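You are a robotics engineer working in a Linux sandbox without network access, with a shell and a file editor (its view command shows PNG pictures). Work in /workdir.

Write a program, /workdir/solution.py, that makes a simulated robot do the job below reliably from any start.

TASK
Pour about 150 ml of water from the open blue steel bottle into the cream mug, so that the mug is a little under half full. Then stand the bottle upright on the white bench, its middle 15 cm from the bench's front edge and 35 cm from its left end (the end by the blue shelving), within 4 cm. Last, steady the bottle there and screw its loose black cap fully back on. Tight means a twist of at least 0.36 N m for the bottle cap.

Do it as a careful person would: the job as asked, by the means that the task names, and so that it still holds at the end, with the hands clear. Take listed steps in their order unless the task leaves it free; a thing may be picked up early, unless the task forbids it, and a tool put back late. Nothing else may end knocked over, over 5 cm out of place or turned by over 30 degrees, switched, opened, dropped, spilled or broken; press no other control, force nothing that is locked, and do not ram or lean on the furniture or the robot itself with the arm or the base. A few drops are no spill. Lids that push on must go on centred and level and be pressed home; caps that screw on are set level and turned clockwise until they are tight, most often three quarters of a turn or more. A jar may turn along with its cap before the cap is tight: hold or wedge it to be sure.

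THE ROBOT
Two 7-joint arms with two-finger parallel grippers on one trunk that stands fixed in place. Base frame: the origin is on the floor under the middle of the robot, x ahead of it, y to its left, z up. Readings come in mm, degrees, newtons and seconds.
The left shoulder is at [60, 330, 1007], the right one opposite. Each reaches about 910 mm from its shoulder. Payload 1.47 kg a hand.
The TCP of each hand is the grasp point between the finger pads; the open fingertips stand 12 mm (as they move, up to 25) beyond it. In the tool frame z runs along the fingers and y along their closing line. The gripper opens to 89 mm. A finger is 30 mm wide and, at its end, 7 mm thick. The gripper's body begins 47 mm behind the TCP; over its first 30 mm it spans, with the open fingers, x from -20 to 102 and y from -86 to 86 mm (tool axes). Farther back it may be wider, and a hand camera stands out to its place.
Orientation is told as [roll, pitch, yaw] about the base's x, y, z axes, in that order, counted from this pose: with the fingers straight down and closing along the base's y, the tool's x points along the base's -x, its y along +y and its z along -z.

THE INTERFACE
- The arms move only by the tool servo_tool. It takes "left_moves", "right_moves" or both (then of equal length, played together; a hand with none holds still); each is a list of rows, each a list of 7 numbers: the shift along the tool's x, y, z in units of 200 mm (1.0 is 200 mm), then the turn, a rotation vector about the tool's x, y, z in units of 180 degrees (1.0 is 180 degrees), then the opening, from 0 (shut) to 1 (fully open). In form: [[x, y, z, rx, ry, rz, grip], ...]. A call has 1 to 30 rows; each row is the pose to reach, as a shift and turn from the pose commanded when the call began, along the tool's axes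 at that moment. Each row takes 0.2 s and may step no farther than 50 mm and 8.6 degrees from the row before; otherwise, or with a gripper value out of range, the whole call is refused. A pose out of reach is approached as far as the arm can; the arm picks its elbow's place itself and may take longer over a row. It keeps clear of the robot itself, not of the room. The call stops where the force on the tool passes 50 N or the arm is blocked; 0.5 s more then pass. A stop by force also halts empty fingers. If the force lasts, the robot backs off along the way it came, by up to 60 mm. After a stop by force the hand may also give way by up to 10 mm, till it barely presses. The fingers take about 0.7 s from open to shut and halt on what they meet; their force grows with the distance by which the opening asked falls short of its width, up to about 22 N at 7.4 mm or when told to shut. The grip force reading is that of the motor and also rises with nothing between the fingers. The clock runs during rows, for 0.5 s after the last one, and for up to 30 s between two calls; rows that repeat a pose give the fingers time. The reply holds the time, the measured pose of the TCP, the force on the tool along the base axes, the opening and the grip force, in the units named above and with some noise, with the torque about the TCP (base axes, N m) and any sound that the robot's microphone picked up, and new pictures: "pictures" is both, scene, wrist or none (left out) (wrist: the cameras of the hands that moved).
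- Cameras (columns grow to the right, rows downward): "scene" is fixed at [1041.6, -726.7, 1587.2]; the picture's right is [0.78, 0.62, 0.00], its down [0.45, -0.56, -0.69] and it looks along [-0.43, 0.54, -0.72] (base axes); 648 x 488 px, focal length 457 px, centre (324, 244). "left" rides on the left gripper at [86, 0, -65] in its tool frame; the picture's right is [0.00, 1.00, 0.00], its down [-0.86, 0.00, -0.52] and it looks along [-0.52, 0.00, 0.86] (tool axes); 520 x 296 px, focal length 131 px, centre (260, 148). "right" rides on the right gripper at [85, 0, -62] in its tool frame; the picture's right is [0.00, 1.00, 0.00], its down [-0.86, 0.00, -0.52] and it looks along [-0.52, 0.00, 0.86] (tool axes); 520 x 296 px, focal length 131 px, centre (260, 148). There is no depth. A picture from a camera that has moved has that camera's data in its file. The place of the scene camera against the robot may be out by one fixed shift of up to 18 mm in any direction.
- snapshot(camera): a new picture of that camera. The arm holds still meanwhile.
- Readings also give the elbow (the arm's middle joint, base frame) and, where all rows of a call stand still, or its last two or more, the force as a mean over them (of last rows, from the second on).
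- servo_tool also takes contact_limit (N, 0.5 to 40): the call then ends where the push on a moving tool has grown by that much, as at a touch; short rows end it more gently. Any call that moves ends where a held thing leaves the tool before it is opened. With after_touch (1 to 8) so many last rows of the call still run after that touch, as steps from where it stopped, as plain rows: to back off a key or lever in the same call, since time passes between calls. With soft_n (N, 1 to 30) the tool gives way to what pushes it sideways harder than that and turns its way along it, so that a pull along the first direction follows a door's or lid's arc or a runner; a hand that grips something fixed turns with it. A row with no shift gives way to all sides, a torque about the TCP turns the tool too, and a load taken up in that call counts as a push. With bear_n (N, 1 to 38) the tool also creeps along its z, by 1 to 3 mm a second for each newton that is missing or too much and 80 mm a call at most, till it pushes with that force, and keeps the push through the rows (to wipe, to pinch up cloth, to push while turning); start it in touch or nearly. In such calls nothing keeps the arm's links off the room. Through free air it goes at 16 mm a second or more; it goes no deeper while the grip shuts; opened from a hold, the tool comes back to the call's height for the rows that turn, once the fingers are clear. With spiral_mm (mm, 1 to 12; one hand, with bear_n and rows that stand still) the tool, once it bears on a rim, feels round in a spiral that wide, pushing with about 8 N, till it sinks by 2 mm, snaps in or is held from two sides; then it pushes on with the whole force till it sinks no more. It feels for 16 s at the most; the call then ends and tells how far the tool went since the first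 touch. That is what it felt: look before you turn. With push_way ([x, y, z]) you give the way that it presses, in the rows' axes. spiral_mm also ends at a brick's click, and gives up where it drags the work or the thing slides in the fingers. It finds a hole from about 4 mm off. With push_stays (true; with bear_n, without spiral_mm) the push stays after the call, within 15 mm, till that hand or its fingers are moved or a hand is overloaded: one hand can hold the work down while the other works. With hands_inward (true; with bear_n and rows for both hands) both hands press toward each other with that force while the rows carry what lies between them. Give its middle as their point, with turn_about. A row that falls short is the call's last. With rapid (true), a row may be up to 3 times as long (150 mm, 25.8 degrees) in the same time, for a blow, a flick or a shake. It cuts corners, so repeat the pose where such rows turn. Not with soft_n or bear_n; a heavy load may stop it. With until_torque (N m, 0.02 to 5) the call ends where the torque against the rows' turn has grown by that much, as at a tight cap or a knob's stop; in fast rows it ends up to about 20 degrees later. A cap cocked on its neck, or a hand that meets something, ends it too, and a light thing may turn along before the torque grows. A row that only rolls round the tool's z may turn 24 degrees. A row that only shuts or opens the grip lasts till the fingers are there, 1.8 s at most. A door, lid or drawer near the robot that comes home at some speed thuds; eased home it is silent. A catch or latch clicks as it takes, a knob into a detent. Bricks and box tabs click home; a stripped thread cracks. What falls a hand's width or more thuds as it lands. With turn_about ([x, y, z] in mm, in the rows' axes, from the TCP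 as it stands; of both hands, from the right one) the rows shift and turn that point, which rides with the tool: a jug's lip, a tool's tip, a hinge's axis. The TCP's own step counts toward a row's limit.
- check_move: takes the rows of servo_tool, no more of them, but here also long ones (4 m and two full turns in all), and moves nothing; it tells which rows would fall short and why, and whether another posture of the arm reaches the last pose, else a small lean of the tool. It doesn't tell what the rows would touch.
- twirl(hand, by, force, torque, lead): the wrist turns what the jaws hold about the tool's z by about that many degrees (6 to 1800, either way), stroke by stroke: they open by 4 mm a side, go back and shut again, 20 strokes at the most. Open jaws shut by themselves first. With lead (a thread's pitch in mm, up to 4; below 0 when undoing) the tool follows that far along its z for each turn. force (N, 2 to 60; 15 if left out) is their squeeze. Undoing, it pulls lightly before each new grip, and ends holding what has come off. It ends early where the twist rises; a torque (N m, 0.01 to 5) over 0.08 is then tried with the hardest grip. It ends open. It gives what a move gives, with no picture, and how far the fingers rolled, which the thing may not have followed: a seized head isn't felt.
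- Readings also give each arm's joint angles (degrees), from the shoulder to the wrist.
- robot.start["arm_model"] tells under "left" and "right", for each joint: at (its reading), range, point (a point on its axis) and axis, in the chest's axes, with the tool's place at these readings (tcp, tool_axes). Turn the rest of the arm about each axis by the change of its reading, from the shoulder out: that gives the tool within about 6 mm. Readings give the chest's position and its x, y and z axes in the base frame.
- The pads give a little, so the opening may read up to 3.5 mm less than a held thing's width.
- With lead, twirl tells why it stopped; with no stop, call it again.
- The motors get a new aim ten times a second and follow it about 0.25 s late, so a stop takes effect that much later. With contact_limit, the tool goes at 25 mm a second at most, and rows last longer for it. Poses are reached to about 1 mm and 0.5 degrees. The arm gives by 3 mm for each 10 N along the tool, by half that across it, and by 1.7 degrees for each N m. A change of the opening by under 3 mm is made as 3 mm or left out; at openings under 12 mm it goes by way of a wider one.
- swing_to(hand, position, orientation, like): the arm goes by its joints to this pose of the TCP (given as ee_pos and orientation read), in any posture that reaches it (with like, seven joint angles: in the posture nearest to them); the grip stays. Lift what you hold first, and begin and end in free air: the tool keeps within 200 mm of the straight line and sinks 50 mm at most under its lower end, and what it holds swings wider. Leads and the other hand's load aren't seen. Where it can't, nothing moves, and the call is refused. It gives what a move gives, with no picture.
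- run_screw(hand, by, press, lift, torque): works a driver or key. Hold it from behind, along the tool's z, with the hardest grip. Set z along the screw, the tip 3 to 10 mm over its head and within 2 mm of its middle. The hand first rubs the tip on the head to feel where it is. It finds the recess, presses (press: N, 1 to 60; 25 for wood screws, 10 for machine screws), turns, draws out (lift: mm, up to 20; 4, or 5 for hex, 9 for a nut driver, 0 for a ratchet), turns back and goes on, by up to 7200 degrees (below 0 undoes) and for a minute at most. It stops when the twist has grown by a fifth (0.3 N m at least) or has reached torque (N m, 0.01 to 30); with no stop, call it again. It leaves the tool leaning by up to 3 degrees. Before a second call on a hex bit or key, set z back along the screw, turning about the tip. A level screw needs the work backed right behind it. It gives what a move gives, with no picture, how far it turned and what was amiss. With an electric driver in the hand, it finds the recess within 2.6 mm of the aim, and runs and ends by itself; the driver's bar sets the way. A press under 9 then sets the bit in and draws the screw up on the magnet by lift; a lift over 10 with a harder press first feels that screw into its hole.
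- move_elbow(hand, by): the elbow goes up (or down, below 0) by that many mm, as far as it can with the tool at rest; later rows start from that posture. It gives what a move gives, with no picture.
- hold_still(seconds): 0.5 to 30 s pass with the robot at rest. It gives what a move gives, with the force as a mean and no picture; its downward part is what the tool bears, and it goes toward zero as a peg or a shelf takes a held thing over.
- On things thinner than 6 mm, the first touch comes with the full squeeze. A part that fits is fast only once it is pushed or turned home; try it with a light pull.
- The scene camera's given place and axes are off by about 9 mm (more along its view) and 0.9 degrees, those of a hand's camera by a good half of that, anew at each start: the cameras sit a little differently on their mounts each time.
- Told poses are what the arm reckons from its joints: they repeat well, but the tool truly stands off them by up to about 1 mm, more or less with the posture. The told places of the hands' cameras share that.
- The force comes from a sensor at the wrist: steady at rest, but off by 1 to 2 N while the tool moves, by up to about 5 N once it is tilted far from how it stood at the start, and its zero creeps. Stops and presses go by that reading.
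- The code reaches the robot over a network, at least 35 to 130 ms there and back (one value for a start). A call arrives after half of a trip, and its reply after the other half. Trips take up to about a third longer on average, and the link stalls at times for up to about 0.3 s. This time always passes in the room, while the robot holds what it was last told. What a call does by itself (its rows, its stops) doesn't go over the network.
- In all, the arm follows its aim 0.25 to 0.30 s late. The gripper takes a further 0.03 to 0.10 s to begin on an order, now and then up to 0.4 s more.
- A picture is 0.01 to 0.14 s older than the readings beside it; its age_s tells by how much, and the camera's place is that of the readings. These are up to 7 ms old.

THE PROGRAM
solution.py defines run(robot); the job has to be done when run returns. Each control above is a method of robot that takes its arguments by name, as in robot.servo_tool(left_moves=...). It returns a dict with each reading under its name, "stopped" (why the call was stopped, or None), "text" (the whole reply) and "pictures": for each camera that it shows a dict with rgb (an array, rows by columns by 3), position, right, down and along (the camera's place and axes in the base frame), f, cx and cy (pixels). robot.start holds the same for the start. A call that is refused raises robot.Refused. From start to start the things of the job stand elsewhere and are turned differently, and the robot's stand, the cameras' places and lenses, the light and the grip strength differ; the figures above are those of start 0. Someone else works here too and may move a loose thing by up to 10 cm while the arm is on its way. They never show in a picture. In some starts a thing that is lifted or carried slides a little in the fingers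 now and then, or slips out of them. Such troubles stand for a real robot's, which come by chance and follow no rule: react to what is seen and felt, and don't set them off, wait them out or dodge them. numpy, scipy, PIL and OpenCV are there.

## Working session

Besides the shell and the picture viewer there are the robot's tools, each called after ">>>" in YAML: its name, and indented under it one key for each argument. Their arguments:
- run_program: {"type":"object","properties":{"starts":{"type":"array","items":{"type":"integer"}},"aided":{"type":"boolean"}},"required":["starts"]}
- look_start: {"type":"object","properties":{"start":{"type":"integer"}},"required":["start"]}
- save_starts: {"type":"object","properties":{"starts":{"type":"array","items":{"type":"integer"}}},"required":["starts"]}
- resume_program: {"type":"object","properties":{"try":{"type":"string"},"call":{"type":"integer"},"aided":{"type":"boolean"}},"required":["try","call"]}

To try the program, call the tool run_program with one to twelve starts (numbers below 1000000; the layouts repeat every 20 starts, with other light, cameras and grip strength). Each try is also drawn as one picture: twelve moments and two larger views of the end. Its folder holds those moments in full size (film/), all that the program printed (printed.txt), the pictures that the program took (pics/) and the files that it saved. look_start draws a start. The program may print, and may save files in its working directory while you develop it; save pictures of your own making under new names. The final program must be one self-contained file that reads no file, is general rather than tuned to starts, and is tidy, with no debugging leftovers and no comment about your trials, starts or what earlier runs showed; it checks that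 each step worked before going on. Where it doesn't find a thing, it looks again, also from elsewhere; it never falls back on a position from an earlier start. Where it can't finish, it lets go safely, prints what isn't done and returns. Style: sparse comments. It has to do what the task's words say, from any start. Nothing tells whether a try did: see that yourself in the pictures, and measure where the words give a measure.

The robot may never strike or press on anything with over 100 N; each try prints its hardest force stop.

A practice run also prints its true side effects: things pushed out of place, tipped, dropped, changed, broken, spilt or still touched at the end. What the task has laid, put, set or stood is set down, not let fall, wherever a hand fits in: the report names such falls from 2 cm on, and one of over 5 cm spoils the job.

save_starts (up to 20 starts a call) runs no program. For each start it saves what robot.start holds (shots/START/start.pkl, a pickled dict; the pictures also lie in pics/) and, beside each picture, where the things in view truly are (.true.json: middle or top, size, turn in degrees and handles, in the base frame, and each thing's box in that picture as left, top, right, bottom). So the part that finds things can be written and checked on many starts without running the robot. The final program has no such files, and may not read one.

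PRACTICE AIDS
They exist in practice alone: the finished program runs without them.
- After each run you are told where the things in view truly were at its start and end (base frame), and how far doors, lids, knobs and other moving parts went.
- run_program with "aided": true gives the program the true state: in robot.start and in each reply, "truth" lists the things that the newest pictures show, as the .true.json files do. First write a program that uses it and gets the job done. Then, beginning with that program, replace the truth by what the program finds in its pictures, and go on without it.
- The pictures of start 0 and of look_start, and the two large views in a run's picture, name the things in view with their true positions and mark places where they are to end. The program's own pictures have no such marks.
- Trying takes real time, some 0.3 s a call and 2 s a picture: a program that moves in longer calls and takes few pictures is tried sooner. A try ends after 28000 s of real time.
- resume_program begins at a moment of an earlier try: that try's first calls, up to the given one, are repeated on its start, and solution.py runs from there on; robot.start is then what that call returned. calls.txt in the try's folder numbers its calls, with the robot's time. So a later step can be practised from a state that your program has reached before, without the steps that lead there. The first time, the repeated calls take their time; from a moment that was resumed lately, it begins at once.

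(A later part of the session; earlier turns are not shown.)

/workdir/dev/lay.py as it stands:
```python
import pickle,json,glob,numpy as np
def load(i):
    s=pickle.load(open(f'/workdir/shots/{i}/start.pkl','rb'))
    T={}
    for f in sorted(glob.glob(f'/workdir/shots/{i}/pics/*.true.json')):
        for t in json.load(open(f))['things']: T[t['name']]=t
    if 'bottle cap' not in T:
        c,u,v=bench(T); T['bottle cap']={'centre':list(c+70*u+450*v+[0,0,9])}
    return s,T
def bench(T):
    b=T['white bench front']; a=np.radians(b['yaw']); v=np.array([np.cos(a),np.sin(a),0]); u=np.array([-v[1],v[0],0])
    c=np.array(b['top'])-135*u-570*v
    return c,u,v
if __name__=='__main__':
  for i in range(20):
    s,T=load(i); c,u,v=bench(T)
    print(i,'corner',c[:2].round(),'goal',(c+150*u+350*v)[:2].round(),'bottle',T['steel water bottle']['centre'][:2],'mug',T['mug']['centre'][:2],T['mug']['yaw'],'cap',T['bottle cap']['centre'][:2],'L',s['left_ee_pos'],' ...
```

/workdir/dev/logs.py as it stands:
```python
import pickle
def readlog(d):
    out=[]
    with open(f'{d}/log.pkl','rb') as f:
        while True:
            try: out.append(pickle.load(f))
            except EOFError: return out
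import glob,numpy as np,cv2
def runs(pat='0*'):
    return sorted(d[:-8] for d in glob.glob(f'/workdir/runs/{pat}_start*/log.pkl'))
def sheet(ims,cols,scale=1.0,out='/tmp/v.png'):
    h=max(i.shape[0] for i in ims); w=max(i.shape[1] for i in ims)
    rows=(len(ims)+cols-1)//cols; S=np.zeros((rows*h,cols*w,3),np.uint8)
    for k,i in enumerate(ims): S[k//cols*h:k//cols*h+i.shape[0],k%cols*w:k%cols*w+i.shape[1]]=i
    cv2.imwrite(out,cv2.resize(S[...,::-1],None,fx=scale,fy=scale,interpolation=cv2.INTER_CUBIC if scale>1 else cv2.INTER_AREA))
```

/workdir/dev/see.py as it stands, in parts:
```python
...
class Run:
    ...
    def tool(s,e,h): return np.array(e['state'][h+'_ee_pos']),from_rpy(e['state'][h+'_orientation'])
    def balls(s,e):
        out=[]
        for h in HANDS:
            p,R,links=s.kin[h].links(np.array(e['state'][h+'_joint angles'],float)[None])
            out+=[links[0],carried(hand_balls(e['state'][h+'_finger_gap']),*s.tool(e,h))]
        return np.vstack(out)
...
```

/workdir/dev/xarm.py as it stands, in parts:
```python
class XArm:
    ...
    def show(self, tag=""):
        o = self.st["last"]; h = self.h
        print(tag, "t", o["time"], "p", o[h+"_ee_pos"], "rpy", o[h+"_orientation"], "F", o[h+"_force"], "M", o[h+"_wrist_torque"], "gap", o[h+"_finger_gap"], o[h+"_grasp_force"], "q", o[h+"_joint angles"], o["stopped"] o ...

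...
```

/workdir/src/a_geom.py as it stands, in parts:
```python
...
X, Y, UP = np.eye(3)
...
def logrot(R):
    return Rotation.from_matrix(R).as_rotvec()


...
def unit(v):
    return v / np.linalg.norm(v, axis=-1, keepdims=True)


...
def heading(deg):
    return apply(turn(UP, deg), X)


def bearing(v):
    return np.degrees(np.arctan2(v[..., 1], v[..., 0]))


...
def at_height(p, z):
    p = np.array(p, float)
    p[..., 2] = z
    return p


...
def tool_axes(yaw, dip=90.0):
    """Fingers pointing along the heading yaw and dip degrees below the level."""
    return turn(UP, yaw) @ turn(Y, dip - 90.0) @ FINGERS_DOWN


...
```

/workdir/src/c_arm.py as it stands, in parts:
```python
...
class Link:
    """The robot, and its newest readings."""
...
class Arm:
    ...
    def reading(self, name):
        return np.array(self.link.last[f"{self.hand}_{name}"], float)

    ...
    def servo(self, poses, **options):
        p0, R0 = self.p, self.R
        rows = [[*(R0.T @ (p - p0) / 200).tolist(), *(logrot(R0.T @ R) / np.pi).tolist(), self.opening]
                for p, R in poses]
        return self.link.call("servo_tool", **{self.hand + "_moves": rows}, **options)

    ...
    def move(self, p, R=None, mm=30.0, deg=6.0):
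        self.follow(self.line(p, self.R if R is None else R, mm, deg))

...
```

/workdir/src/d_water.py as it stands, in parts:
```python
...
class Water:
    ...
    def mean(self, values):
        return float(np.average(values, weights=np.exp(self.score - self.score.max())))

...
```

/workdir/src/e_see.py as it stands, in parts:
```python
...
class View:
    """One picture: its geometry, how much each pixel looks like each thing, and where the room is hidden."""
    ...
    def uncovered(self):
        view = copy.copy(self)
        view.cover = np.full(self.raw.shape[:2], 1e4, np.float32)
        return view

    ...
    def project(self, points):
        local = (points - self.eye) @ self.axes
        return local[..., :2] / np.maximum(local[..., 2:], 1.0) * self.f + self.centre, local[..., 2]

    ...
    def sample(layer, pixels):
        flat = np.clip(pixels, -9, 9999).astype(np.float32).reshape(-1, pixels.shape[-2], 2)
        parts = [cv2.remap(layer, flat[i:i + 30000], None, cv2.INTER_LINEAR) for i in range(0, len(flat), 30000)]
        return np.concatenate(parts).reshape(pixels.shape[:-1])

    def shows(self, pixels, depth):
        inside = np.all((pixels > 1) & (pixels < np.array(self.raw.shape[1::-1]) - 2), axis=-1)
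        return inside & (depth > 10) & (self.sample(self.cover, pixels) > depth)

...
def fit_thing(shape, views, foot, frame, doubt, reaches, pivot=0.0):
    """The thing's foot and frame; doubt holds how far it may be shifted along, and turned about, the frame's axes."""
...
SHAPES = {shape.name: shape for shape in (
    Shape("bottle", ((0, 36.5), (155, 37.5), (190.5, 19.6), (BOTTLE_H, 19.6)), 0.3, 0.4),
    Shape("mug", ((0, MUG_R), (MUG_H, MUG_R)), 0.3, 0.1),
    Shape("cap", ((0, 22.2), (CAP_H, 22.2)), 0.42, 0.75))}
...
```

>>> run_program:
  starts: [0,10]
  aided: true

```text
start 0: the program ran to its end; ended at 288 s after 194 calls; force stops 0; side effects: none; picture: runs/015_start0/film.png
truly, at the start (base frame, mm): steel water bottle middle [591.0, -17.0, 866.0], turned 102.0 degrees; mug middle [576.0, -208.0, 807.0], turned -16.0 degrees; white bench front top [635.0, -20.0, 760.0], turned -90.0 degrees; bottle cap middle [570.0, 100.0, 769.0], turned -90.0 degrees
truly, at the end (base frame, mm): steel water bottle middle [649.0, 200.0, 866.0], turned 131.0 degrees; mug middle [576.0, -208.0, 807.0], turned -16.0 degrees; white bench front top [635.0, -20.0, 760.0], turned -90.0 degrees; bottle cap middle [649.0, 200.0, 968.0], turned 20.0 degrees
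truly, parts that move: detector switch slides from 0 (shut) to 16 (open) mm: 0 at the start, 0 to 0 on the way, 0 at the end; boot tongue turns from 0 (shut) to 75 (open) degrees: -0 at the start, -0 to -0 on the way, -0 at the end
Done: about 145 ml poured.

start 10: the program ran to its end; ended at 279 s after 189 calls; force stops 0; side effects: none; picture: runs/015_start10/film.png
truly, at the start (base frame, mm): steel water bottle middle [638.0, -61.0, 866.0], turned -3.0 degrees; mug middle [644.0, -201.0, 807.0], turned 168.0 degrees; white bench front top [635.0, 30.0, 760.0], turned -90.0 degrees; bottle cap middle [570.0, 150.0, 769.0], turned -90.0 degrees
truly, at the end (base frame, mm): steel water bottle middle [656.0, 257.0, 866.0], turned 29.0 degrees; mug middle [644.0, -201.0, 807.0], turned 168.0 degrees; white bench front top [635.0, 30.0, 760.0], turned -90.0 degrees; boot tongue middle [864.0, -233.0, 868.0], turned to -0.0 degrees (shut 0.0, open 75.0); bottle cap middle [656.0, 257.0, 968.0], turned 25.0 degrees; pen middle [810.0, -10.0, 765.0], turned -10.0 degrees; boot upper middle [869.0, -231.0, 827.0], turned -86.0 degrees
truly, parts that move: boot tongue turns from 0 (shut) to 75 (open) degrees: -0 at the start, -0 to -0 on the way, -0 at the end; detector switch slides from 0 (shut) to 16 (open) mm: 0 at the start, 0 to 0 on the way, 0 at the end; count key slides from 0 (shut) to 6 (open) mm: -0 at the start, -0 to -0 on the way, -0 at the end; zero key slides from 0 (shut) to 6 (open) mm: -0 at the start, -0 to -0 on the way, -0 at the end
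Done: about 153 ml poured.
```

```bash
cd /workdir/runs; cat 015_start0/notes.txt; echo; grep -v "find" 015_start10/notes.txt; cat 015_start0/pour.txt | grep weigh | cut -c12- | tr '\n' ';'
```

```text
tour left 5
tour right 5
fingers [ 0.23 -0.71 -0.19] 52 [-2.9  -3.95 -5.66  1.11 -0.19 -0.14]
fingers [-0.2  -0.53 -0.73] 47 [ -5.08  -7.8  -15.88   0.54   0.41   0.14]
bench [501.66 552.37 760.  ] -0.07 99 [0.26 0.24 0.03]
   find bottle 12 [591.61 -16.32 759.59] 56 71 1106 True
   find mug 12 [ 560.25 -203.41  760.17] 71 74 1107 True
   find cap 12 [570.16 100.5  759.91] 97 100 1124 True
   find mug 1 [ 545.52 -190.88  759.98] 71 79 100 True
   find cap 1 [558.44 112.02 760.01] 63 100 43 True
   costs [('left', 0.49), ('right', 1.73)]
take left 0.49 11.92 [  20.86    8.85   42.9   120.64 -103.65   81.92  127.35]
   find mug 1 [ 545.47 -190.93  759.98] 70 76 100 True
   find cap 1 [558.43 112.05 760.01] 61 100 43 True
   find bottle 1 [590.33 -16.34 759.84] 61 78 56 True
   find bottle 1 [591.36 -16.15 760.24] 77 97 100 True
   find bottle 1 [590.14 -16.28 759.98] 71 85 92 True
   find bottle 1 [590.02 -16.26 760.31] 66 80 78 True
weight 4.82 [3.98, 3.98, 3.96] -0.85
   held [-117.16   -0.      2.3 ] 1.0 58 81 True 75.2
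to mug 0.25 1.0 -10.77 [583.88 -66.92 912.16]
   held [-117.42   -0.      1.91] 0.83 58 82 True 75.2
   find mug 1 [ 545.56 -191.49  759.98] 68 74 100 True
   find cap 1 [558.05 112.   760.  ] 80 100 99 True
   held [-117.29   -0.      1.38] 0.25 60 80 True 75.2
   find mug 1 [ 559.74 -202.35  760.14] 55 52 49 True
poured 145.28 fill 328.56 rate 0.45 140.8
   held [-117.38   -0.      2.13] 0.8 60 84 True 75.2
to stand 0.09 47.81 [649.83 200.62 912.38]
   held [-117.22   -0.      2.13] 0.93 58 81 True 75.2
   find mug 1 [ 559.08 -202.61  759.97] 70 74 100 True
   find cap 1 [528.88  99.36 760.  ] 33 2 73 False
   held [-117.24   -0.      2.37] 0.61 60 77 True 75.2
   find mug 1 [ 559.12 -202.83  759.97] 70 75 100 True
   find cap 1 [571.52 100.28 760.02] 49 100 100 True
down [651.59 202.16 760.75] 152.1
   find bottle 1 [651.42 201.62 760.14] 76 96 100 True
   costs [('left', 0.66)]
cap left 0.66 [ 50.89 -12.27 -23.3  106.9   -4.84  84.41  28.54]
   find cap 1 [571.5  101.16 760.01] 80 100 100 True
   find cap 1 [571.04 101.33 760.08] 80 100 100 True
   find cap 1 [571.08 101.14 760.25] 77 100 100 True
   held cap [-0.34 -0.13 26.41] 73
steady 0.37 -3.04 [  21.1    51.62   64.96   86.12 -136.48   94.72  106.85]
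   find mug 1 [ 558.95 -202.91  759.98] 69 74 100 True
   find bottle 1 [650.98 200.32 759.86] 54 78 61 True
   find bottle 1 [652.25 200.3  760.45] 77 94 100 True
   find bottle 1 [651.36 200.23 760.45] 74 88 100 True
   find bottle 1 [650.39 200.47 760.14] 67 78 86 True
neck 0.03 -155.32 [[ 36.36  29.96 -33.42  77.46  16.37  77.36  27.61]]
   held cap [-0.37 -0.21 26.61] 66
   neck [ 1.51  0.97 -0.01 -0.1   0.14] 81 100
pressed {} [ 0.9  -0.38  0.19] [-1.7  0.2  5.9] None 213.0
pressed {'spiral_mm': 4} [ 1.42 -0.78 11.09] [-2.6 -3.7  5.8] None 232.2
twirl 2.7 the twist at the wrist rose to the torque asked for 268.0 67.5 None 258.3
   find bottle 1 [649.9  199.69 760.44] 66 80 100 True
   costs [('left', 0.09), ('right', 0.18)]

tour left 5
tour right 5
fingers [ 0.29 -0.19  0.49] 51 [ 0.55 -3.39 -6.49  0.23 -0.01  0.25]
fingers [0.5  0.59 0.07] 51 [ 0.5  -1.43 31.42 -0.1  -0.4  -0.18]
bench [501.67 601.01 760.  ] -0.07 100 [0.25 0.23 0.02]
   costs [('left', 0.43), ('right', 1.44)]
take left 0.43 10.92 [  55.58   16.87    3.35  107.25 -102.49   73.85  125.71]
weight 4.88 [5.16, 5.24, 5.23] 0.32
   held [-117.93   -0.      1.69] 0.25 60 74 True 73.2
to mug 0.2 1.0 10.94 [635.   -70.65 912.93]
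   held [-118.11   -0.      1.85] 0.3 60 75 True 73.2
   held [-124.81   -0.      0.79] 1.71 60 73 True 72.9
poured 152.92 fill 332.18 rate 0.42 150.3
   held [-127.45   -0.     -0.64] 2.26 63 73 True 72.9
to stand 0.06 52.37 [651.62 251.34 922.45]
   held [-126.83    0.     -0.41] 2.33 62 74 True 72.9
   held [-132.06    0.     -1.08] 3.96 63 71 True 72.9
down [651.54 250.95 760.94] 162.0
   costs [('left', 0.66)]
cap left 0.66 [ 46.14 -15.09 -22.63 109.45  -5.78  84.55  44.76]
   held cap [ 0.75 -0.04 26.54] 64
steady 0.39 14.56 [  28.06   35.04   39.44   89.57 -128.96   61.92  119.71]
neck 0.03 -135.15 [[ 29.55  27.86 -30.34  79.67  14.07  76.22  43.63]]
   held cap [ 0.7   0.04 26.43] 94
   neck [ 0.89 -0.62 -0.01 -0.33  0.32] 82 100
pressed {} [ 0.09  0.43 11.22] [-0.8  0.3  4.9] None 223.6
twirl 2.0 the twist at the wrist rose to the torque asked for 262.0 67.2 None 249.9
   costs [('right', 0.15)]
92.35 51.7 4.02 0.0;95.05 61.2 3.99 0.0;97.55 70.3 3.98 0.0;99.55 71.4 4.05 0.0;101.45 70.4 4.1 0.0;103.45 71.4 3.82 0.0;105.25 75.2 3.95 0.0;107.15 78.5 3.99 0.1;109.05 82.0 4.06 2.58;110.15 82.0 4.06 2.83;111.95 85.4 3.8 14.51;113.05 85.4 3.63 34.08;114.15 85.4 3.57 41.79;115.25 85.4 3.49 49.22;117.05 86.6 3.49 62.24;118.15 86.6 3.41 70.63;120.05 87.8 3.13 88.94;121.15 87.8 3.0 99.99;123.05 88.7 2.86 117.51;124.05 88.7 2.79 125.51;125.15 88.7 2.69 133.96;126.25 88.7 2.65 140.13;127.25 88.7 2.6 145.1;130.75 71.4 2.6 146.28;132.65 70.4 2.54 146.91;134.55 71.2 2.61 145.96;136.45 70.6 2.62 145.28;
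```

View /workdir/runs/015_start0/film.png

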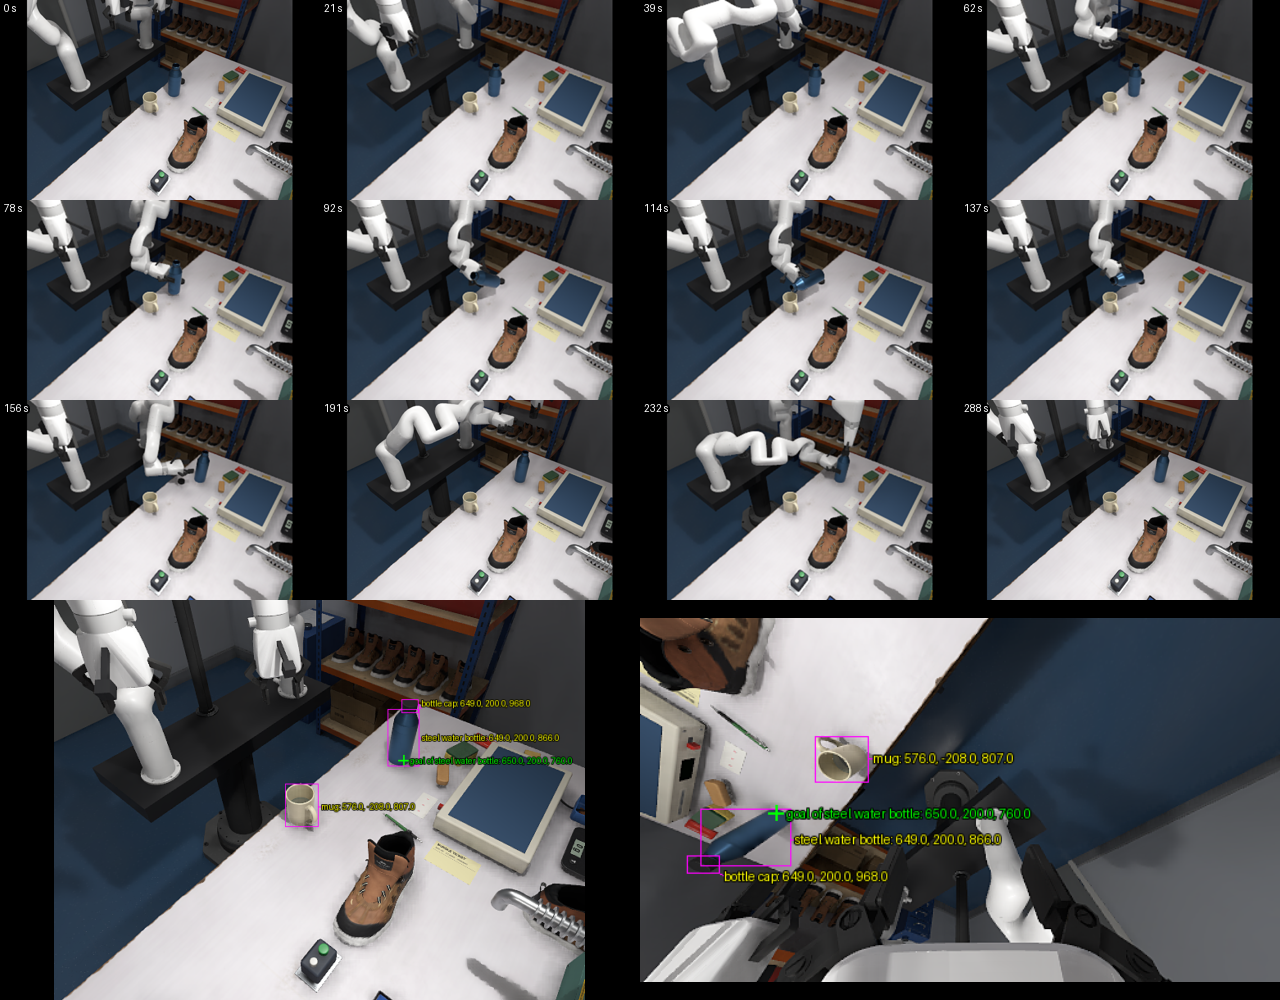

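```bash
cd /workdir/dev; cat > m1.py <<'E'
from see import *
ims=[]
for d in runs(sys.argv[1]):
    r=Run(d); e=r.L[-1]
    if e['tag']!='peek': continue
    h=list(e['pictures'])[0]; r.cams[h].mount=e['mounts'][h]
    v=View(e['pictures'][h],r.cams[h],r.balls(e),r.tool(e,h))
    f=fit_thing(SHAPES['mug'],[v],e['places']['mug'],np.eye(3),(5,5,.1,.05,.05),(6,3,2))
    c=v.project(f.foot+60*UP)[0].round().astype(int)
    im=v.raw[c[1]-60:c[1]+60,c[0]-60:c[0]+60]; ims.append(cv2.resize(im,None,fx=5,fy=5,interpolation=cv2.INTER_CUBIC))
sheet(ims,2)
E
python3 m1.py 015
```

```text
Traceback (most recent call last):
  File "/workdir/dev/m1.py", line 10, in <module>
    im=v.raw[c[1]-60:c[1]+60,c[0]-60:c[0]+60]; ims.append(cv2.resize(im,None,fx=5,fy=5,interpolation=cv2.INTER_CUBIC))
                                                          ~~~~~~~~~~^^^^^^^^^^^^^^^^^^^^^^^^^^^^^^^^^^^^^^^^^^^^^^^^^
cv2.error: OpenCV(4.12.0) /io/opencv/modules/imgproc/src/resize.cpp:4208: error: (-215:Assertion failed) !ssize.empty() in function 'resize'
```

View /tmp/v.png

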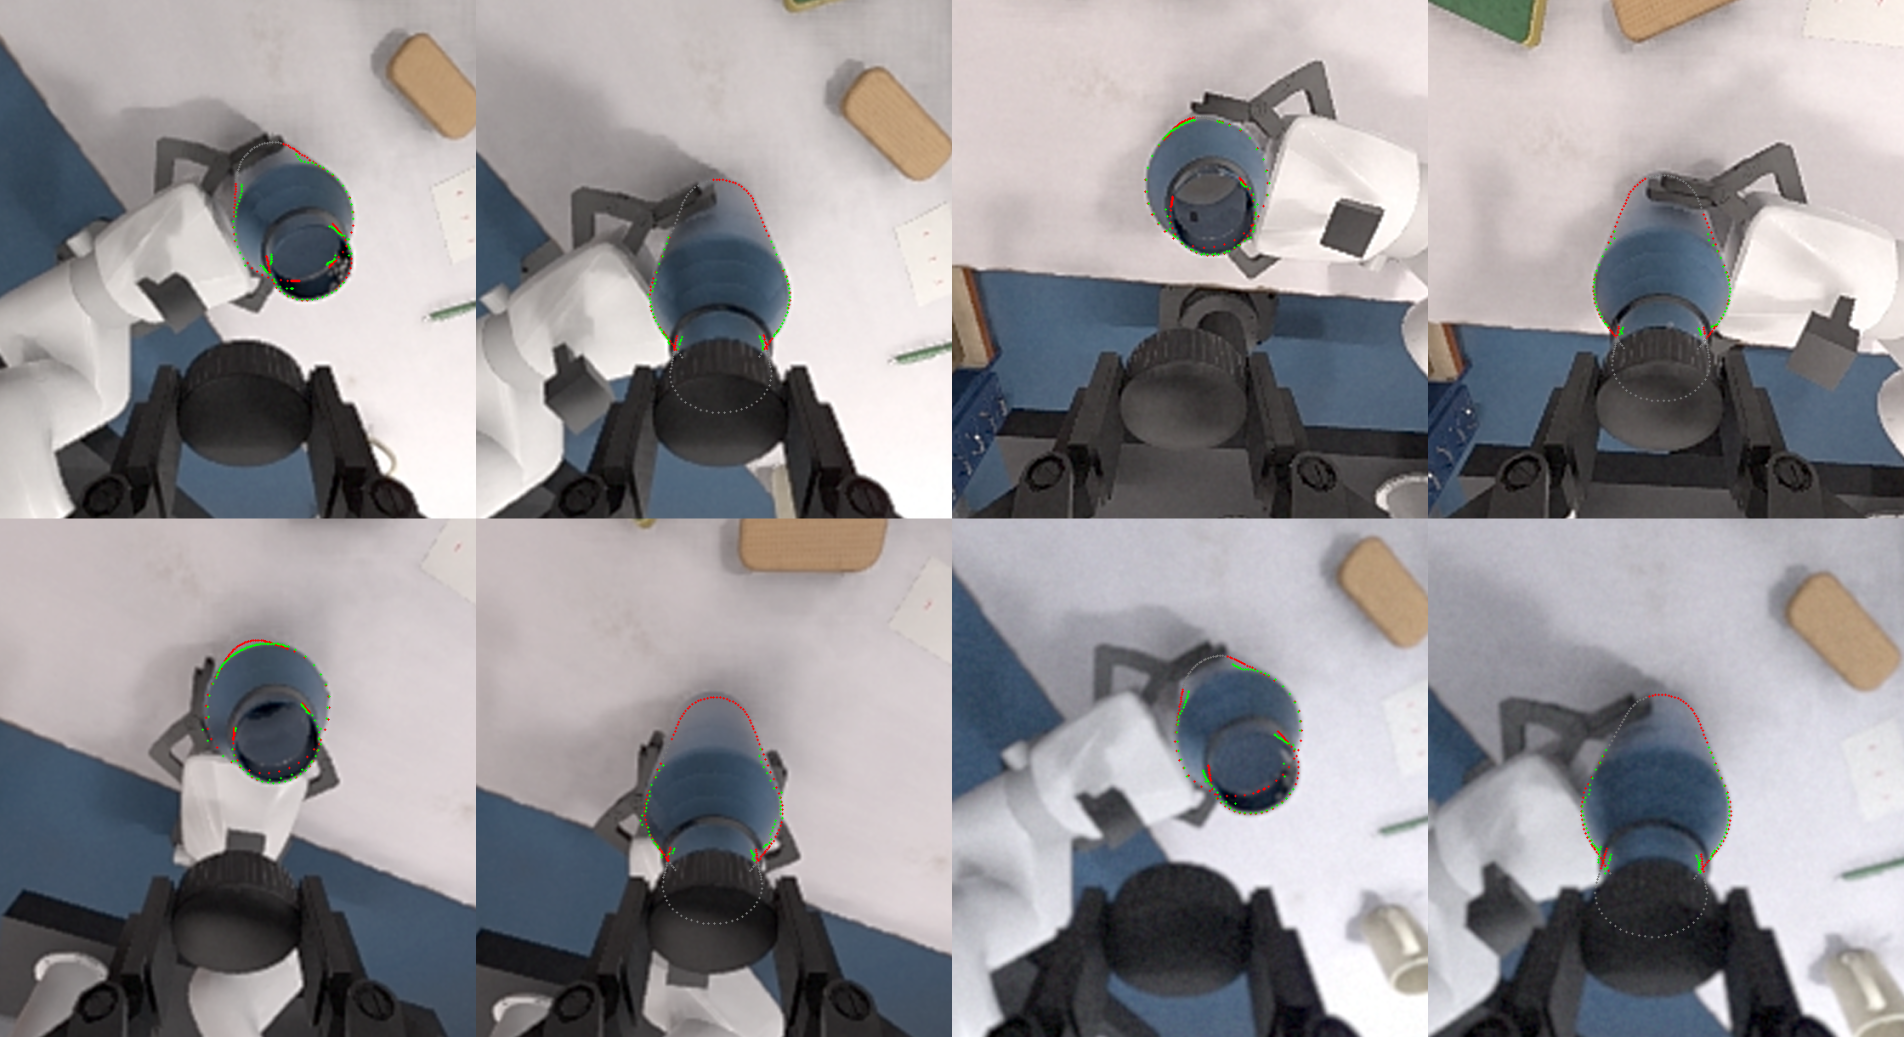

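```bash
cd /workdir/dev; cat > m1.py <<'E'
from see import *
ims=[]
for d in runs(sys.argv[1]):
    r=Run(d); e=r.L[-1]
    if e['tag']!='peek': continue
    h=list(e['pictures'])[0]; r.cams[h].mount=e['mounts'][h]
    v=View(e['pictures'][h],r.cams[h],r.balls(e),r.tool(e,h))
    f=fit_thing(SHAPES['mug'],[v],e['places']['mug'],np.eye(3),(5,5,.1,.05,.05),(6,3,2))
    c=v.project(f.foot+60*UP)[0]; print(c,v.eye-f.foot)
    ims.append(cv2.resize(cv2.getRectSubPix(v.raw,(130,130),tuple(c.tolist())),None,fx=5,fy=5,interpolation=cv2.INTER_CUBIC))
sheet(ims,2)
E
python3 m1.py 015
```

```text
[262.15  64.73] [-28.14  19.18 217.01]
[261.14  27.33] [-24.    42.71 185.14]
```

View /tmp/v.png

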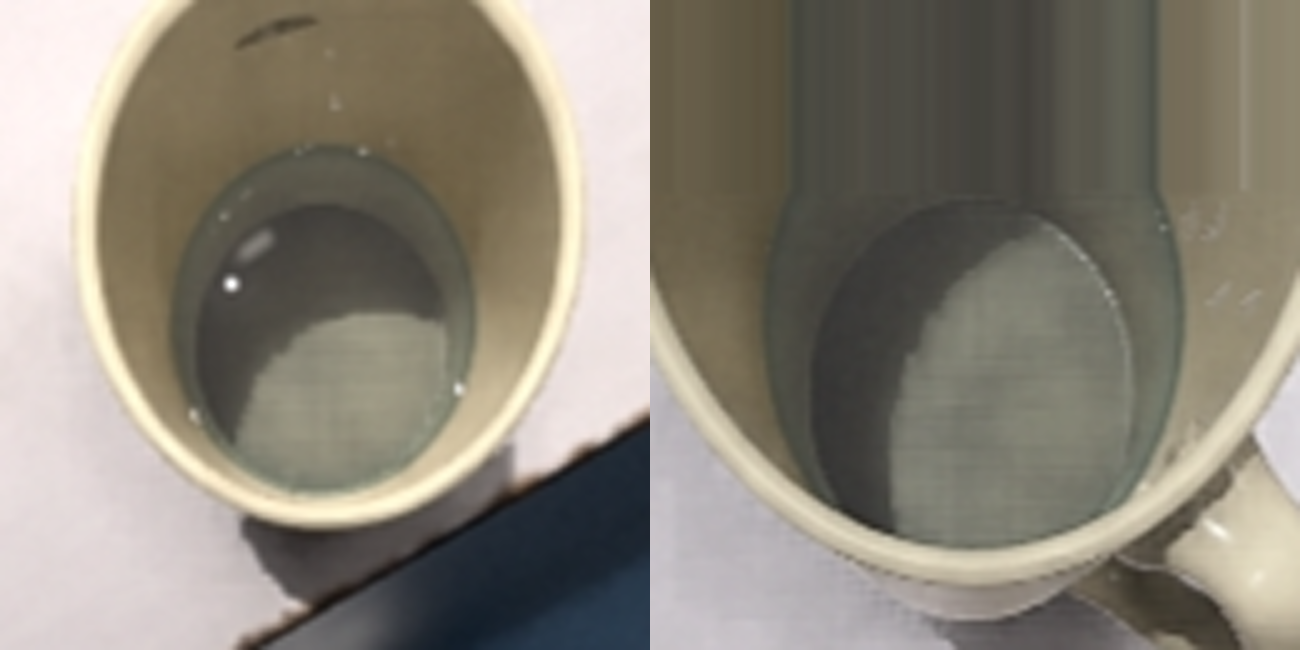

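```bash
cd /workdir/dev; cat > m2.py <<'E'
from see import *
def level(d,show=None):
    r=Run(d); e=r.L[-1]
    if e['tag']!='peek': return None
    h=list(e['pictures'])[0]; r.cams[h].mount=e['mounts'][h]
    v=View(e['pictures'][h],r.cams[h],r.balls(e),r.tool(e,h)).uncovered()
    foot=e['places']['mug']; raw=v.raw.astype(np.float32); L=np.log(raw+5); rg=L[...,0]-L[...,1]+0.5*(L[...,0]-L[...,2]); lum=L.mean(2)
    ang=np.arange(0,360,4.); H=heading(ang)
    def circ(c,r,z,layer,sign,span,mask=None):
        rr=np.arange(-span,span+.01,.25); P=c+z*UP+(r+rr)[None,:,None]*H[:,None]; px,dep=v.project(P); s=v.sample(layer,px)
        dr=(sign*(s[:,4:]-s[:,:-4])).clip(0); k=dr.argmax(1); w=dr**3*(np.abs(np.arange(dr.shape[1])-k[:,None])<6)
        o=(w@rr[2:-2])/(w.sum(1)+1e-12); ok=v.shows(px,dep).all(1)&(True if mask is None else mask)
        A=np.c_[H[:,:2],np.ones(len(H))]
        x=least_squares(lambda x:(A@x-o)[ok],np.zeros(3),loss='cauchy',f_scale=.3).x
        return x,np.median(np.abs(A@x-o)[ok])
    c=foot.copy()
    for _ in range(3): x,m=circ(c,35.3,95,lum,1,2.5); c[:2]+=x[:2]
    rin=35.3+x[2]
    away=H@unit(at_height(c-v.eye,0))>-0.3
    zs=np.arange(0,95,.25); px,dep=v.project(c+zs[None,:,None]*UP+RIN*H[away][:,None]); ok=v.shows(px,dep)
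    s=np.where(ok,v.sample(rg,px),np.nan); dz=np.nanmedian(s[:,12:]-s[:,:-12],0); z=zs[6:-6]; dz=np.nan_to_num(dz)*(z>20)*(z<80)
    w=dz.clip(0)**3*(np.abs(z-z[dz.argmax()])<5); zw=w@z/w.sum()
    s=np.where(ok,v.sample(lum,px),np.nan); dz=np.nan_to_num(np.nanmedian(np.abs(s[:,12:]-s[:,:-12]),0))
    if show is not None:
        px,dep=v.project(c+np.arange(100,-10,-.25)[:,None,None]*UP+RIN*heading(np.arange(0,360,.5))[None]); show.append(v.sample(raw[...,0],px)[...,None]*0+np.stack([v.sample(np.ascontiguousarray(raw[...,i]),px) for i in range(3)],2))
        for zz in (0,10,20,30,40,50,60,95): show[-1][int((100-zz)*4),::8]=(255,0,0)
    return zw,rin,m
RIN=35.0
if __name__=='__main__':
    ims=[]
    for d in runs(sys.argv[1]):
        o=level(d,ims); t=[l for l in open(d+'/notes.txt') if l.startswith('poured')]
        print(d.split('/')[-1],o and np.round(o,2),[l.split()[1:6:2] for l in t])
    sheet([i.astype(np.uint8) for i in ims[:4]],2)
E
python3 m2.py 015 2>/dev/null
```

```text
015_start0 [44.52 36.16  0.11] [['145.28', '328.56', '0.45']]
015_start10 [49.21 35.99  0.06] [['152.92', '332.18', '0.42']]
```

View /tmp/v.png

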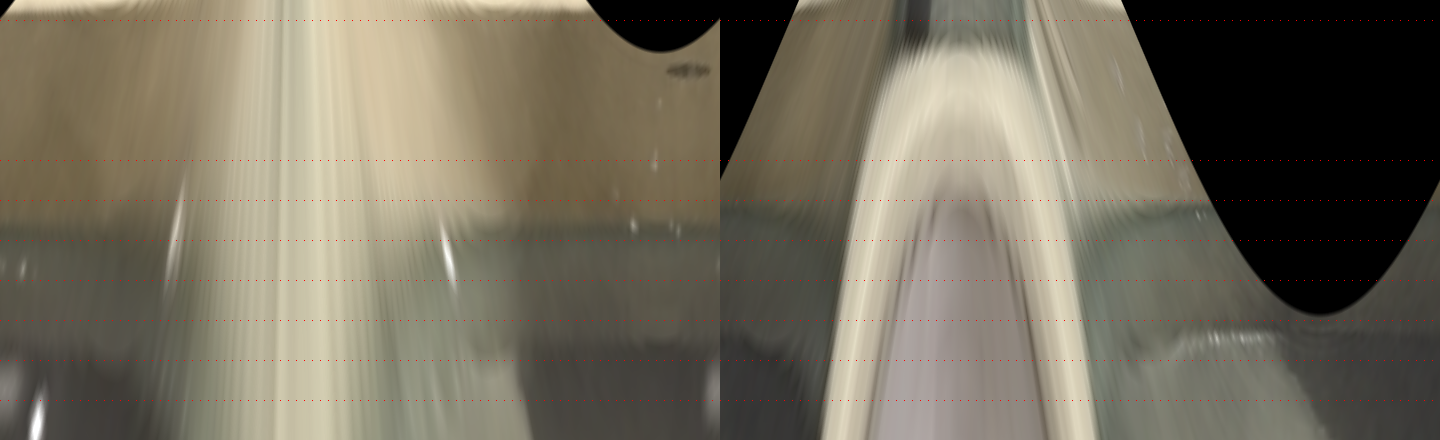

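```bash
cd /workdir/runs; grep -n -B7 -A6 "bear_n" 015_start0/trace.txt | cut -c1-230 | head -24; grep -n -B4 -A3 "bear_n" 015_start10/trace.txt | cut -c1-230; tail -32 015_start0/calls.txt | head -16 | cut -c1-200
```

```text
165-servo_tool {} 201.3 ('l', [552.6, 442.5, 1100.3], [-0.5, -0.1, 0.1], 45.6) ('r', [650.4, 199.7, 851.9], [-2.4, -2.0, 6.0], 88.8)  
166-hold_still {'seconds': 0.5} 202.4 ('l', [552.7, 442.5, 1100.2], [-0.3, 0.3, 0.1], 45.6) ('r', [650.3, 199.6, 852.2], [-2.2, -1.8, 5.9], 88.8)  
167-servo_tool {} 203.8 ('l', [552.7, 442.6, 1100.3], [-0.3, -0.1, 0.1], 45.6) ('r', [650.3, 199.9, 852.2], [-2.3, -1.4, 5.9], 74.4)  
168-servo_tool {} 207.0 ('l', [605.6, 179.4, 1019.0], [-0.2, -0.2, 0.5], 45.6) ('r', [650.3, 199.8, 852.2], [-2.2, -1.0, 5.8], 74.4)  
169-snapshot {'camera': 'left'} None ('l', None, None, None) ('r', None, None, None)  
170-servo_tool {} 208.8 ('l', [652.5, 201.1, 1014.1], [0.0, -0.6, -0.3], 45.6) ('r', [650.3, 199.9, 852.2], [-2.8, -1.8, 5.9], 74.4)  
171-servo_tool {} 210.0 ('l', [652.7, 202.0, 1003.8], [-0.1, 0.5, -0.2], 45.6) ('r', [650.3, 199.8, 852.2], [-2.6, -1.5, 6.1], 74.4)  
172:servo_tool {'bear_n': 6} 213.0 ('l', [653.3, 202.3, 999.4], [-1.7, 0.2, 5.9], 45.6) ('r', [650.4, 199.7, 852.2], [-1.8, -1.5, 5.9], 74.4)  
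173-servo_tool {} 214.1 ('l', [652.2, 201.3, 999.8], [-0.5, -0.2, 0.0], 45.6) ('r', [650.3, 199.8, 852.2], [-2.2, -1.7, 5.9], 74.4)  
174:servo_tool {'bear_n': 6, 'spiral_mm': 4} 232.2 ('l', [653.6, 202.9, 988.5], [-2.6, -3.7, 5.8], 45.6) ('r', [650.8, 200.9, 852.6], [0.9, 2.9, 6.0], 73.9)  
175-twirl {'hand': 'left', 'by': 720, 'force': 20, 'torque': 0.58, 'lead': 4} 258.3 ('l', [651.4, 201.3, 985.8], [-0.1, 0.3, 0.3], 67.5) ('r', [650.7, 199.5, 852.1], [-1.4, -2.2, 6.0], 72.8) the twist at the wrist rose to the torq
176-servo_tool {} 259.6 ('l', [651.0, 201.2, 1015.7], [-0.1, 0.3, -0.2], 67.5) ('r', [650.6, 199.6, 852.1], [-1.3, -1.9, 6.1], 72.8)  
177-servo_tool {} 262.1 ('l', [605.0, 180.1, 1019.3], [-0.1, 0.1, 0.2], 67.5) ('r', [650.6, 199.6, 852.1], [-1.7, -1.5, 6.1], 72.8)  
178-servo_tool {} 265.2 ('l', [553.5, 442.8, 1101.4], [-0.1, 0.2, 0.2], 67.5) ('r', [650.5, 199.6, 852.2], [-1.6, -1.5, 6.2], 72.8)  
179-servo_tool {} 266.4 ('l', [553.5, 442.6, 1101.5], [-0.2, 0.2, 0.3], 67.5) ('r', [650.5, 199.6, 852.2], [-1.9, -1.6, 6.1], 88.8)  
180-servo_tool {} 268.6 ('l', [553.5, 442.7, 1101.5], [-0.5, 0.3, 0.1], 67.5) ('r', [564.9, 205.1, 852.2], [-1.9, -1.5, 6.1], 88.8)  
166-servo_tool {} 217.4 ('l', [618.8, 220.9, 1019.0], [-0.1, 0.2, -0.4], 45.3) ('r', [653.1, 256.0, 851.9], [0.1, 0.3, 0.0], 74.4)  
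167-snapshot {'camera': 'left'} None ('l', None, None, None) ('r', None, None, None)  
168-servo_tool {} 219.2 ('l', [654.9, 256.0, 1014.6], [-0.1, 0.0, -0.1], 45.3) ('r', [653.1, 256.0, 851.9], [-0.3, 0.0, 0.1], 74.4)  
169-servo_tool {} 220.5 ('l', [655.6, 255.1, 1003.2], [-0.1, 0.1, -0.1], 45.3) ('r', [653.1, 256.0, 851.9], [-0.2, 0.1, -0.1], 74.4)  
170:servo_tool {'bear_n': 6} 223.6 ('l', [655.3, 255.4, 988.2], [-0.8, 0.3, 4.9], 45.3) ('r', [653.6, 255.9, 851.8], [-0.2, -0.2, -0.1], 74.4)  
171-twirl {'hand': 'left', 'by': 720, 'force': 20, 'torque': 0.58, 'lead': 4} 249.9 ('l', [655.2, 255.9, 986.2], [0.1, 0.2, -0.3], 67.2) ('r', [653.8, 256.0, 851.5], [0.7, -0.8, -0.2], 72.9) the twist at the wrist rose to the torq
172-servo_tool {} 251.4 ('l', [655.3, 255.9, 1015.9], [0.1, 0.1, -0.3], 67.2) ('r', [653.8, 256.0, 851.5], [0.5, -0.9, -0.1], 72.9)  
173-servo_tool {} 254.1 ('l', [617.9, 221.4, 1020.2], [0.1, 0.1, -0.1], 67.2) ('r', [653.8, 256.1, 851.5], [1.0, 0.2, -0.2], 72.9)  
162 198.9 s servo_tool
163 199.9 s hold_still
164 200.0 s snapshot
165 201.3 s servo_tool
166 202.4 s hold_still
167 203.8 s servo_tool
168 207.0 s servo_tool
169 207.1 s snapshot
170 208.8 s servo_tool
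171 210.0 s servo_tool
172 213.0 s servo_tool
173 214.1 s servo_tool
174 232.2 s servo_tool
175 258.3 s twirl
176 259.6 s servo_tool
177 262.1 s servo_tool
```

```bash
cd /workdir/dev; cat > x2.py <<'E'

def note(*w): print(*[np.round(x,2) if isinstance(x,(np.ndarray,float)) else x for x in w])
def run(robot):
    robot.start["arm_model"]=MODEL
    link=Link(robot); arm=Arm(link,"left"); arm.opening=0.0
    R=tool_axes(float(bearing(-arm.R[:,0]))); c=np.array([651.4,201.3,999.5])
    rng=np.random.default_rng(0)
    for k in range(5):
        t=c+[*rng.normal(0,2,2),6]
        arm.move(c+[*rng.normal(0,5,2),20],R); out=[]
        for i in range(4):
            arm.move(t,R,mm=5); out.append(np.r_[arm.p-t,np.degrees(logrot(R.T@arm.R))[:2]].round(1).tolist())
        note(out)
    for d in [(0,0),(1.2,0),(-1.2,0),(0,1.2),(0,-1.2),(2,0),(-2,0),(0,2),(0,-2),(-3,0),(0,-3)]:
        t=c+[*d,4]
        arm.move(t,R,mm=5); arm.move(t,R,mm=5); p0=arm.p-c
        r=arm.servo([(arm.p,arm.R)]*12,bear_n=6)
        note(d,p0,arm.p-c,arm.reading("force"),r["stopped"])
        arm.move(at_height(arm.p,c[2]+8),mm=5)
E
../src/mkx.sh a_geom.py b_plan.py c_arm.py ../dev/x2.py
```

```text
(no output)
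```

>>> resume_program:
  try: "015_start0"
  call: 171

```text
start 0: the program ran to its end; ended at 298 s after 69 calls; force stops 0; side effects: bottle is still touched; bottle/cap is still touched; picture: runs/016_start0/film.png
truly, at the start (base frame, mm): steel water bottle middle [591.0, -17.0, 866.0], turned 102.0 degrees; mug middle [576.0, -208.0, 807.0], turned -16.0 degrees; white bench front top [635.0, -20.0, 760.0], turned -90.0 degrees; bottle cap middle [570.0, 100.0, 769.0], turned -90.0 degrees
truly, at the end (base frame, mm): steel water bottle middle [651.0, 200.0, 866.0], turned 138.0 degrees; mug middle [576.0, -208.0, 807.0], turned -16.0 degrees; white bench front top [635.0, -20.0, 760.0], turned -90.0 degrees; bottle cap middle [651.0, 197.0, 985.0], turned -65.0 degrees; nail brush middle [805.0, 200.0, 777.0], turned -66.0 degrees; sponge middle [808.0, 340.0, 776.0]; sticker backing card middle [815.0, 60.0, 761.0], turned -90.0 degrees; detector switch middle [868.0, 50.0, 796.0], slid to 0.0 (shut 0.0, open 16.0); pen middle [810.0, -60.0, 765.0], turned -10.0 degrees; detector test piece middle [840.0, 470.0, 764.0], turned -10.0 degrees; needle detector middle [1000.0, 200.0, 792.0], turned -90.0 degrees; bundle ticket middle [970.0, -75.0, 760.0], turned 0.0 degrees
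truly, parts that move: detector switch slides from 0 (shut) to 16 (open) mm: 0 at the start, 0 to 0 on the way, 0 at the end; boot tongue turns from 0 (shut) to 75 (open) degrees: -0 at the start, -0 to -0 on the way, -0 at the end
[[0.2, -0.3, 0.2, 0.1, 0.1], [0.1, -0.1, 0.0, 0.1, 0.1], [-0.5, 0.7, 0.0, -0.5, -0.3], [0.0, -0.1, 0.1, 0.1, 0.1]]
[[0.5, 0.5, 0.5, 0.1, -0.0], [-0.2, -0.0, 0.5, 0.1, 0.0], [-0.2, 0.2, 0.5, 0.0, 0.0], [-0.1, 0.1, -0.5, 0.1, 0.0]]
[[-0.3, -0.3, 0.7, 0.1, -0.0], [-0.2, 0.1, -0.3, 0.1, 0.0], [-0.2, 0.1, -0.2, 0.0, 0.0], [-0.2, 0.1, -0.2, 0.1, 0.0]]
[[0.1, 0.0, 0.4, -0.2, -0.3], [-0.0, 0.1, -0.3, -0.1, 0.2], [-0.0, 0.1, 0.4, -0.1, 0.2], [0.2, 0.1, -0.9, 0.4, 0.1]]
[[0.8, 0.8, 1.2, 0.0, 0.2], [-0.0, 0.2, 0.0, -0.0, 0.2], [-0.7, -0.8, 0.2, -0.1, -0.4], [0.4, 0.4, -0.5, -0.0, 0.1]]
(0, 0) [-0.5 -0.3  3.6] [  0.6   0.  -11.4] [0.5 0.9 6.4] None
(1.2, 0) [2.  0.1 4. ] [2.  0.4 0.2] [-1.3  0.6  5.5] None
(-1.2, 0) [-0.5  0.1  3.1] [-0.9 -0.2  0.1] [-1.  -0.5  5.5] None
(0, 1.2) [0.1 1.  3.9] [ 1.1  1.2 -0.1] [-1.6  0.5  5.9] None
(0, -1.2) [-0.5 -1.6  3.7] [ 0.1 -1.7  0. ] [-1.3  0.8  5.8] None
(2, 0) [ 1.9 -0.2  4. ] [2.4 0.  0.1] [-1.3  0.2  5.9] None
(-2, 0) [-2.7  0.2  3.2] [-1.4  0.1 -0.5] [-1.3  0.8  5. ] None
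(0, 2) [0.7 2.  4.6] [0.7 2.2 0. ] [-0.8  0.9  5.8] None
(0, -2) [ 0.6 -2.3  3.5] [ 0.5 -1.7  0. ] [-0.1  1.   5.4] None
(-3, 0) [-2.8  0.   4.1] [-2.   0.1  0. ] [-1.7  0.4  6.7] None
(0, -3) [-0.4 -3.   4.3] [ 0.5 -3.1 -0.1] [-2.  -0.1  6. ] None
```

```bash
cd /workdir/dev; cat > x3.py <<'E'

def note(*w): print(*[np.round(x,1) if isinstance(x,(np.ndarray,float)) else x for x in w])
def run(robot):
    robot.start["arm_model"]=MODEL
    link=Link(robot); arm=Arm(link,"left"); arm.opening=0.0; st=Arm(link,"right")
    R=tool_axes(float(bearing(-arm.R[:,0]))); c=np.array([652.0,201.3,999.5]); first=True
    for d,sp,bn in [((1.5,0),2,6),((-1.5,0),2,6),((0,1.5),3,6),((0,-1.5),3,6),((2,2),4,6),((-2,-2),4,6),((-2,2),4,6),((2,-2),4,6),((0,0),3,6),((-3.5,0),6,6),((0,3.5),6,6),((1.5,0),3,3),((-1.5,0),3,3),((0,-2),3,10)]:
        t=c+[*d,4]
        arm.move(t,R,mm=5); arm.move(t,R,mm=5); p0=arm.p-c; t0=link.last["time"]
        r=arm.servo([(arm.p,arm.R)]*3,bear_n=bn,spiral_mm=sp)
        note(d,sp,bn,p0,arm.p-c,arm.reading("force"),st.p,link.last["time"]-t0,r["stopped"],[l for l in r["text"].split("\n") if not l.startswith(("left_","right_","chest","time"))])
        arm.move(at_height(arm.p,c[2]+8),mm=5)
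E
../src/mkx.sh a_geom.py b_plan.py c_arm.py ../dev/x3.py
```

```text
(no output)
```

>>> resume_program:
  try: "015_start0"
  call: 171

```text
start 0: the program ran to its end; ended at 390 s after 56 calls; force stops 0; side effects: bottle is still touched; bottle/cap is still touched; picture: runs/017_start0/film.png
truly, at the start (base frame, mm): steel water bottle middle [591.0, -17.0, 866.0], turned 102.0 degrees; mug middle [576.0, -208.0, 807.0], turned -16.0 degrees; white bench front top [635.0, -20.0, 760.0], turned -90.0 degrees; bottle cap middle [570.0, 100.0, 769.0], turned -90.0 degrees
truly, at the end (base frame, mm): steel water bottle middle [651.0, 202.0, 867.0], turned 132.0 degrees; mug middle [576.0, -208.0, 807.0], turned -16.0 degrees; white bench front top [635.0, -20.0, 760.0], turned -90.0 degrees; bottle cap middle [649.0, 195.0, 984.0], turned -66.0 degrees; nail brush middle [805.0, 200.0, 777.0], turned -66.0 degrees; sponge middle [808.0, 340.0, 776.0]; sticker backing card middle [815.0, 60.0, 761.0], turned -90.0 degrees; detector switch middle [868.0, 50.0, 796.0], slid to 0.0 (shut 0.0, open 16.0); pen middle [810.0, -60.0, 765.0], turned -10.0 degrees; detector test piece middle [840.0, 470.0, 764.0], turned -10.0 degrees; needle detector middle [1000.0, 200.0, 792.0], turned -90.0 degrees; bundle ticket middle [970.0, -75.0, 760.0], turned 0.0 degrees
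truly, parts that move: detector switch slides from 0 (shut) to 16 (open) mm: 0 at the start, 0 to 0 on the way, 0 at the end
n row 3 (left hand): it sank and bears again, or is held from two sides; the commanded pose is now the measured one ["left joints allow a turn about the tool's z of: [220.0, -160.0]", 'the left tool went since the first touch: [-0.1, 2.9, -11.7]', 'stopped in row 3 (left hand): it sank and bears again, or is held from two sides; the commanded pose is now the measured one']
(-3.5, 0) 6 6 [-3.3  0.5  4.5] [  0.4   0.7 -11.3] [-0.6  0.8  0.9] [650.7 201.3 850.6] 9.0 stopped in row 3 (left hand): it sank and bears again, or is held from two sides; the commanded pose is now the measured one ["left joints allow a turn about the tool's z of: [220.0, -160.0]", 'the left tool went since the first touch: [3.2, 0.3, -11.5]', 'stopped in row 3 (left hand): it sank and bears again, or is held from two sides; the commanded pose is now the measured one']
(0, 3.5) 6 6 [-0.1  4.4  3.4] [ -1.2   1.  -11.2] [0.2 0.8 1. ] [650.2 201.4 850.6] 6.4 stopped in row 3 (left hand): it sank and bears again, or is held from two sides; the commanded pose is now the measured one ["left joints allow a turn about the tool's z of: [220.0, -160.0]", 'the left tool went since the first touch: [-1.5, -2.8, -11.3]', 'stopped in row 3 (left hand): it sank and bears again, or is held from two sides; the commanded pose is now the measured one']
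(1.5, 0) 3 3 [ 1.7 -0.2  5. ] [  0.4   2.  -11.2] [-0.3 -0.6  1.2] [650.6 201.5 850.3] 7.5 stopped in row 3 (left hand): it sank and bears again, or is held from two sides; the commanded pose is now the measured one ["left joints allow a turn about the tool's z of: [220.0, -160.0]", 'the left tool went since the first touch: [-1.3, 1.8, -11.6]', 'stopped in row 3 (left hand): it sank and bears again, or is held from two sides; the commanded pose is now the measured one']
(-1.5, 0) 3 3 [-1.3 -0.2  4.4] [ -0.4   2.3 -11.2] [ 0.1 -0.6  0.7] [650.5 201.9 850.2] 5.7 stopped in row 3 (left hand): it sank and bears again, or is held from two sides; the commanded pose is now the measured one ["left joints allow a turn about the tool's z of: [220.0, -160.0]", 'the left tool went since the first touch: [1.1, 2.1, -11.3]', 'stopped in row 3 (left hand): it sank and bears again, or is held from two sides; the commanded pose is now the measured one']
(0, -2) 3 10 [ 0.9 -1.8  4.1] [ 0.3 -3.8  0.1] [1.7 1.7 7.3] [650.1 201.7 849.9] 17.4 None ["left joints allow a turn about the tool's z of: [220.0, -150.0]", 'the left tool went since the first touch: [-0.6, -2.1, 0.1]']
```

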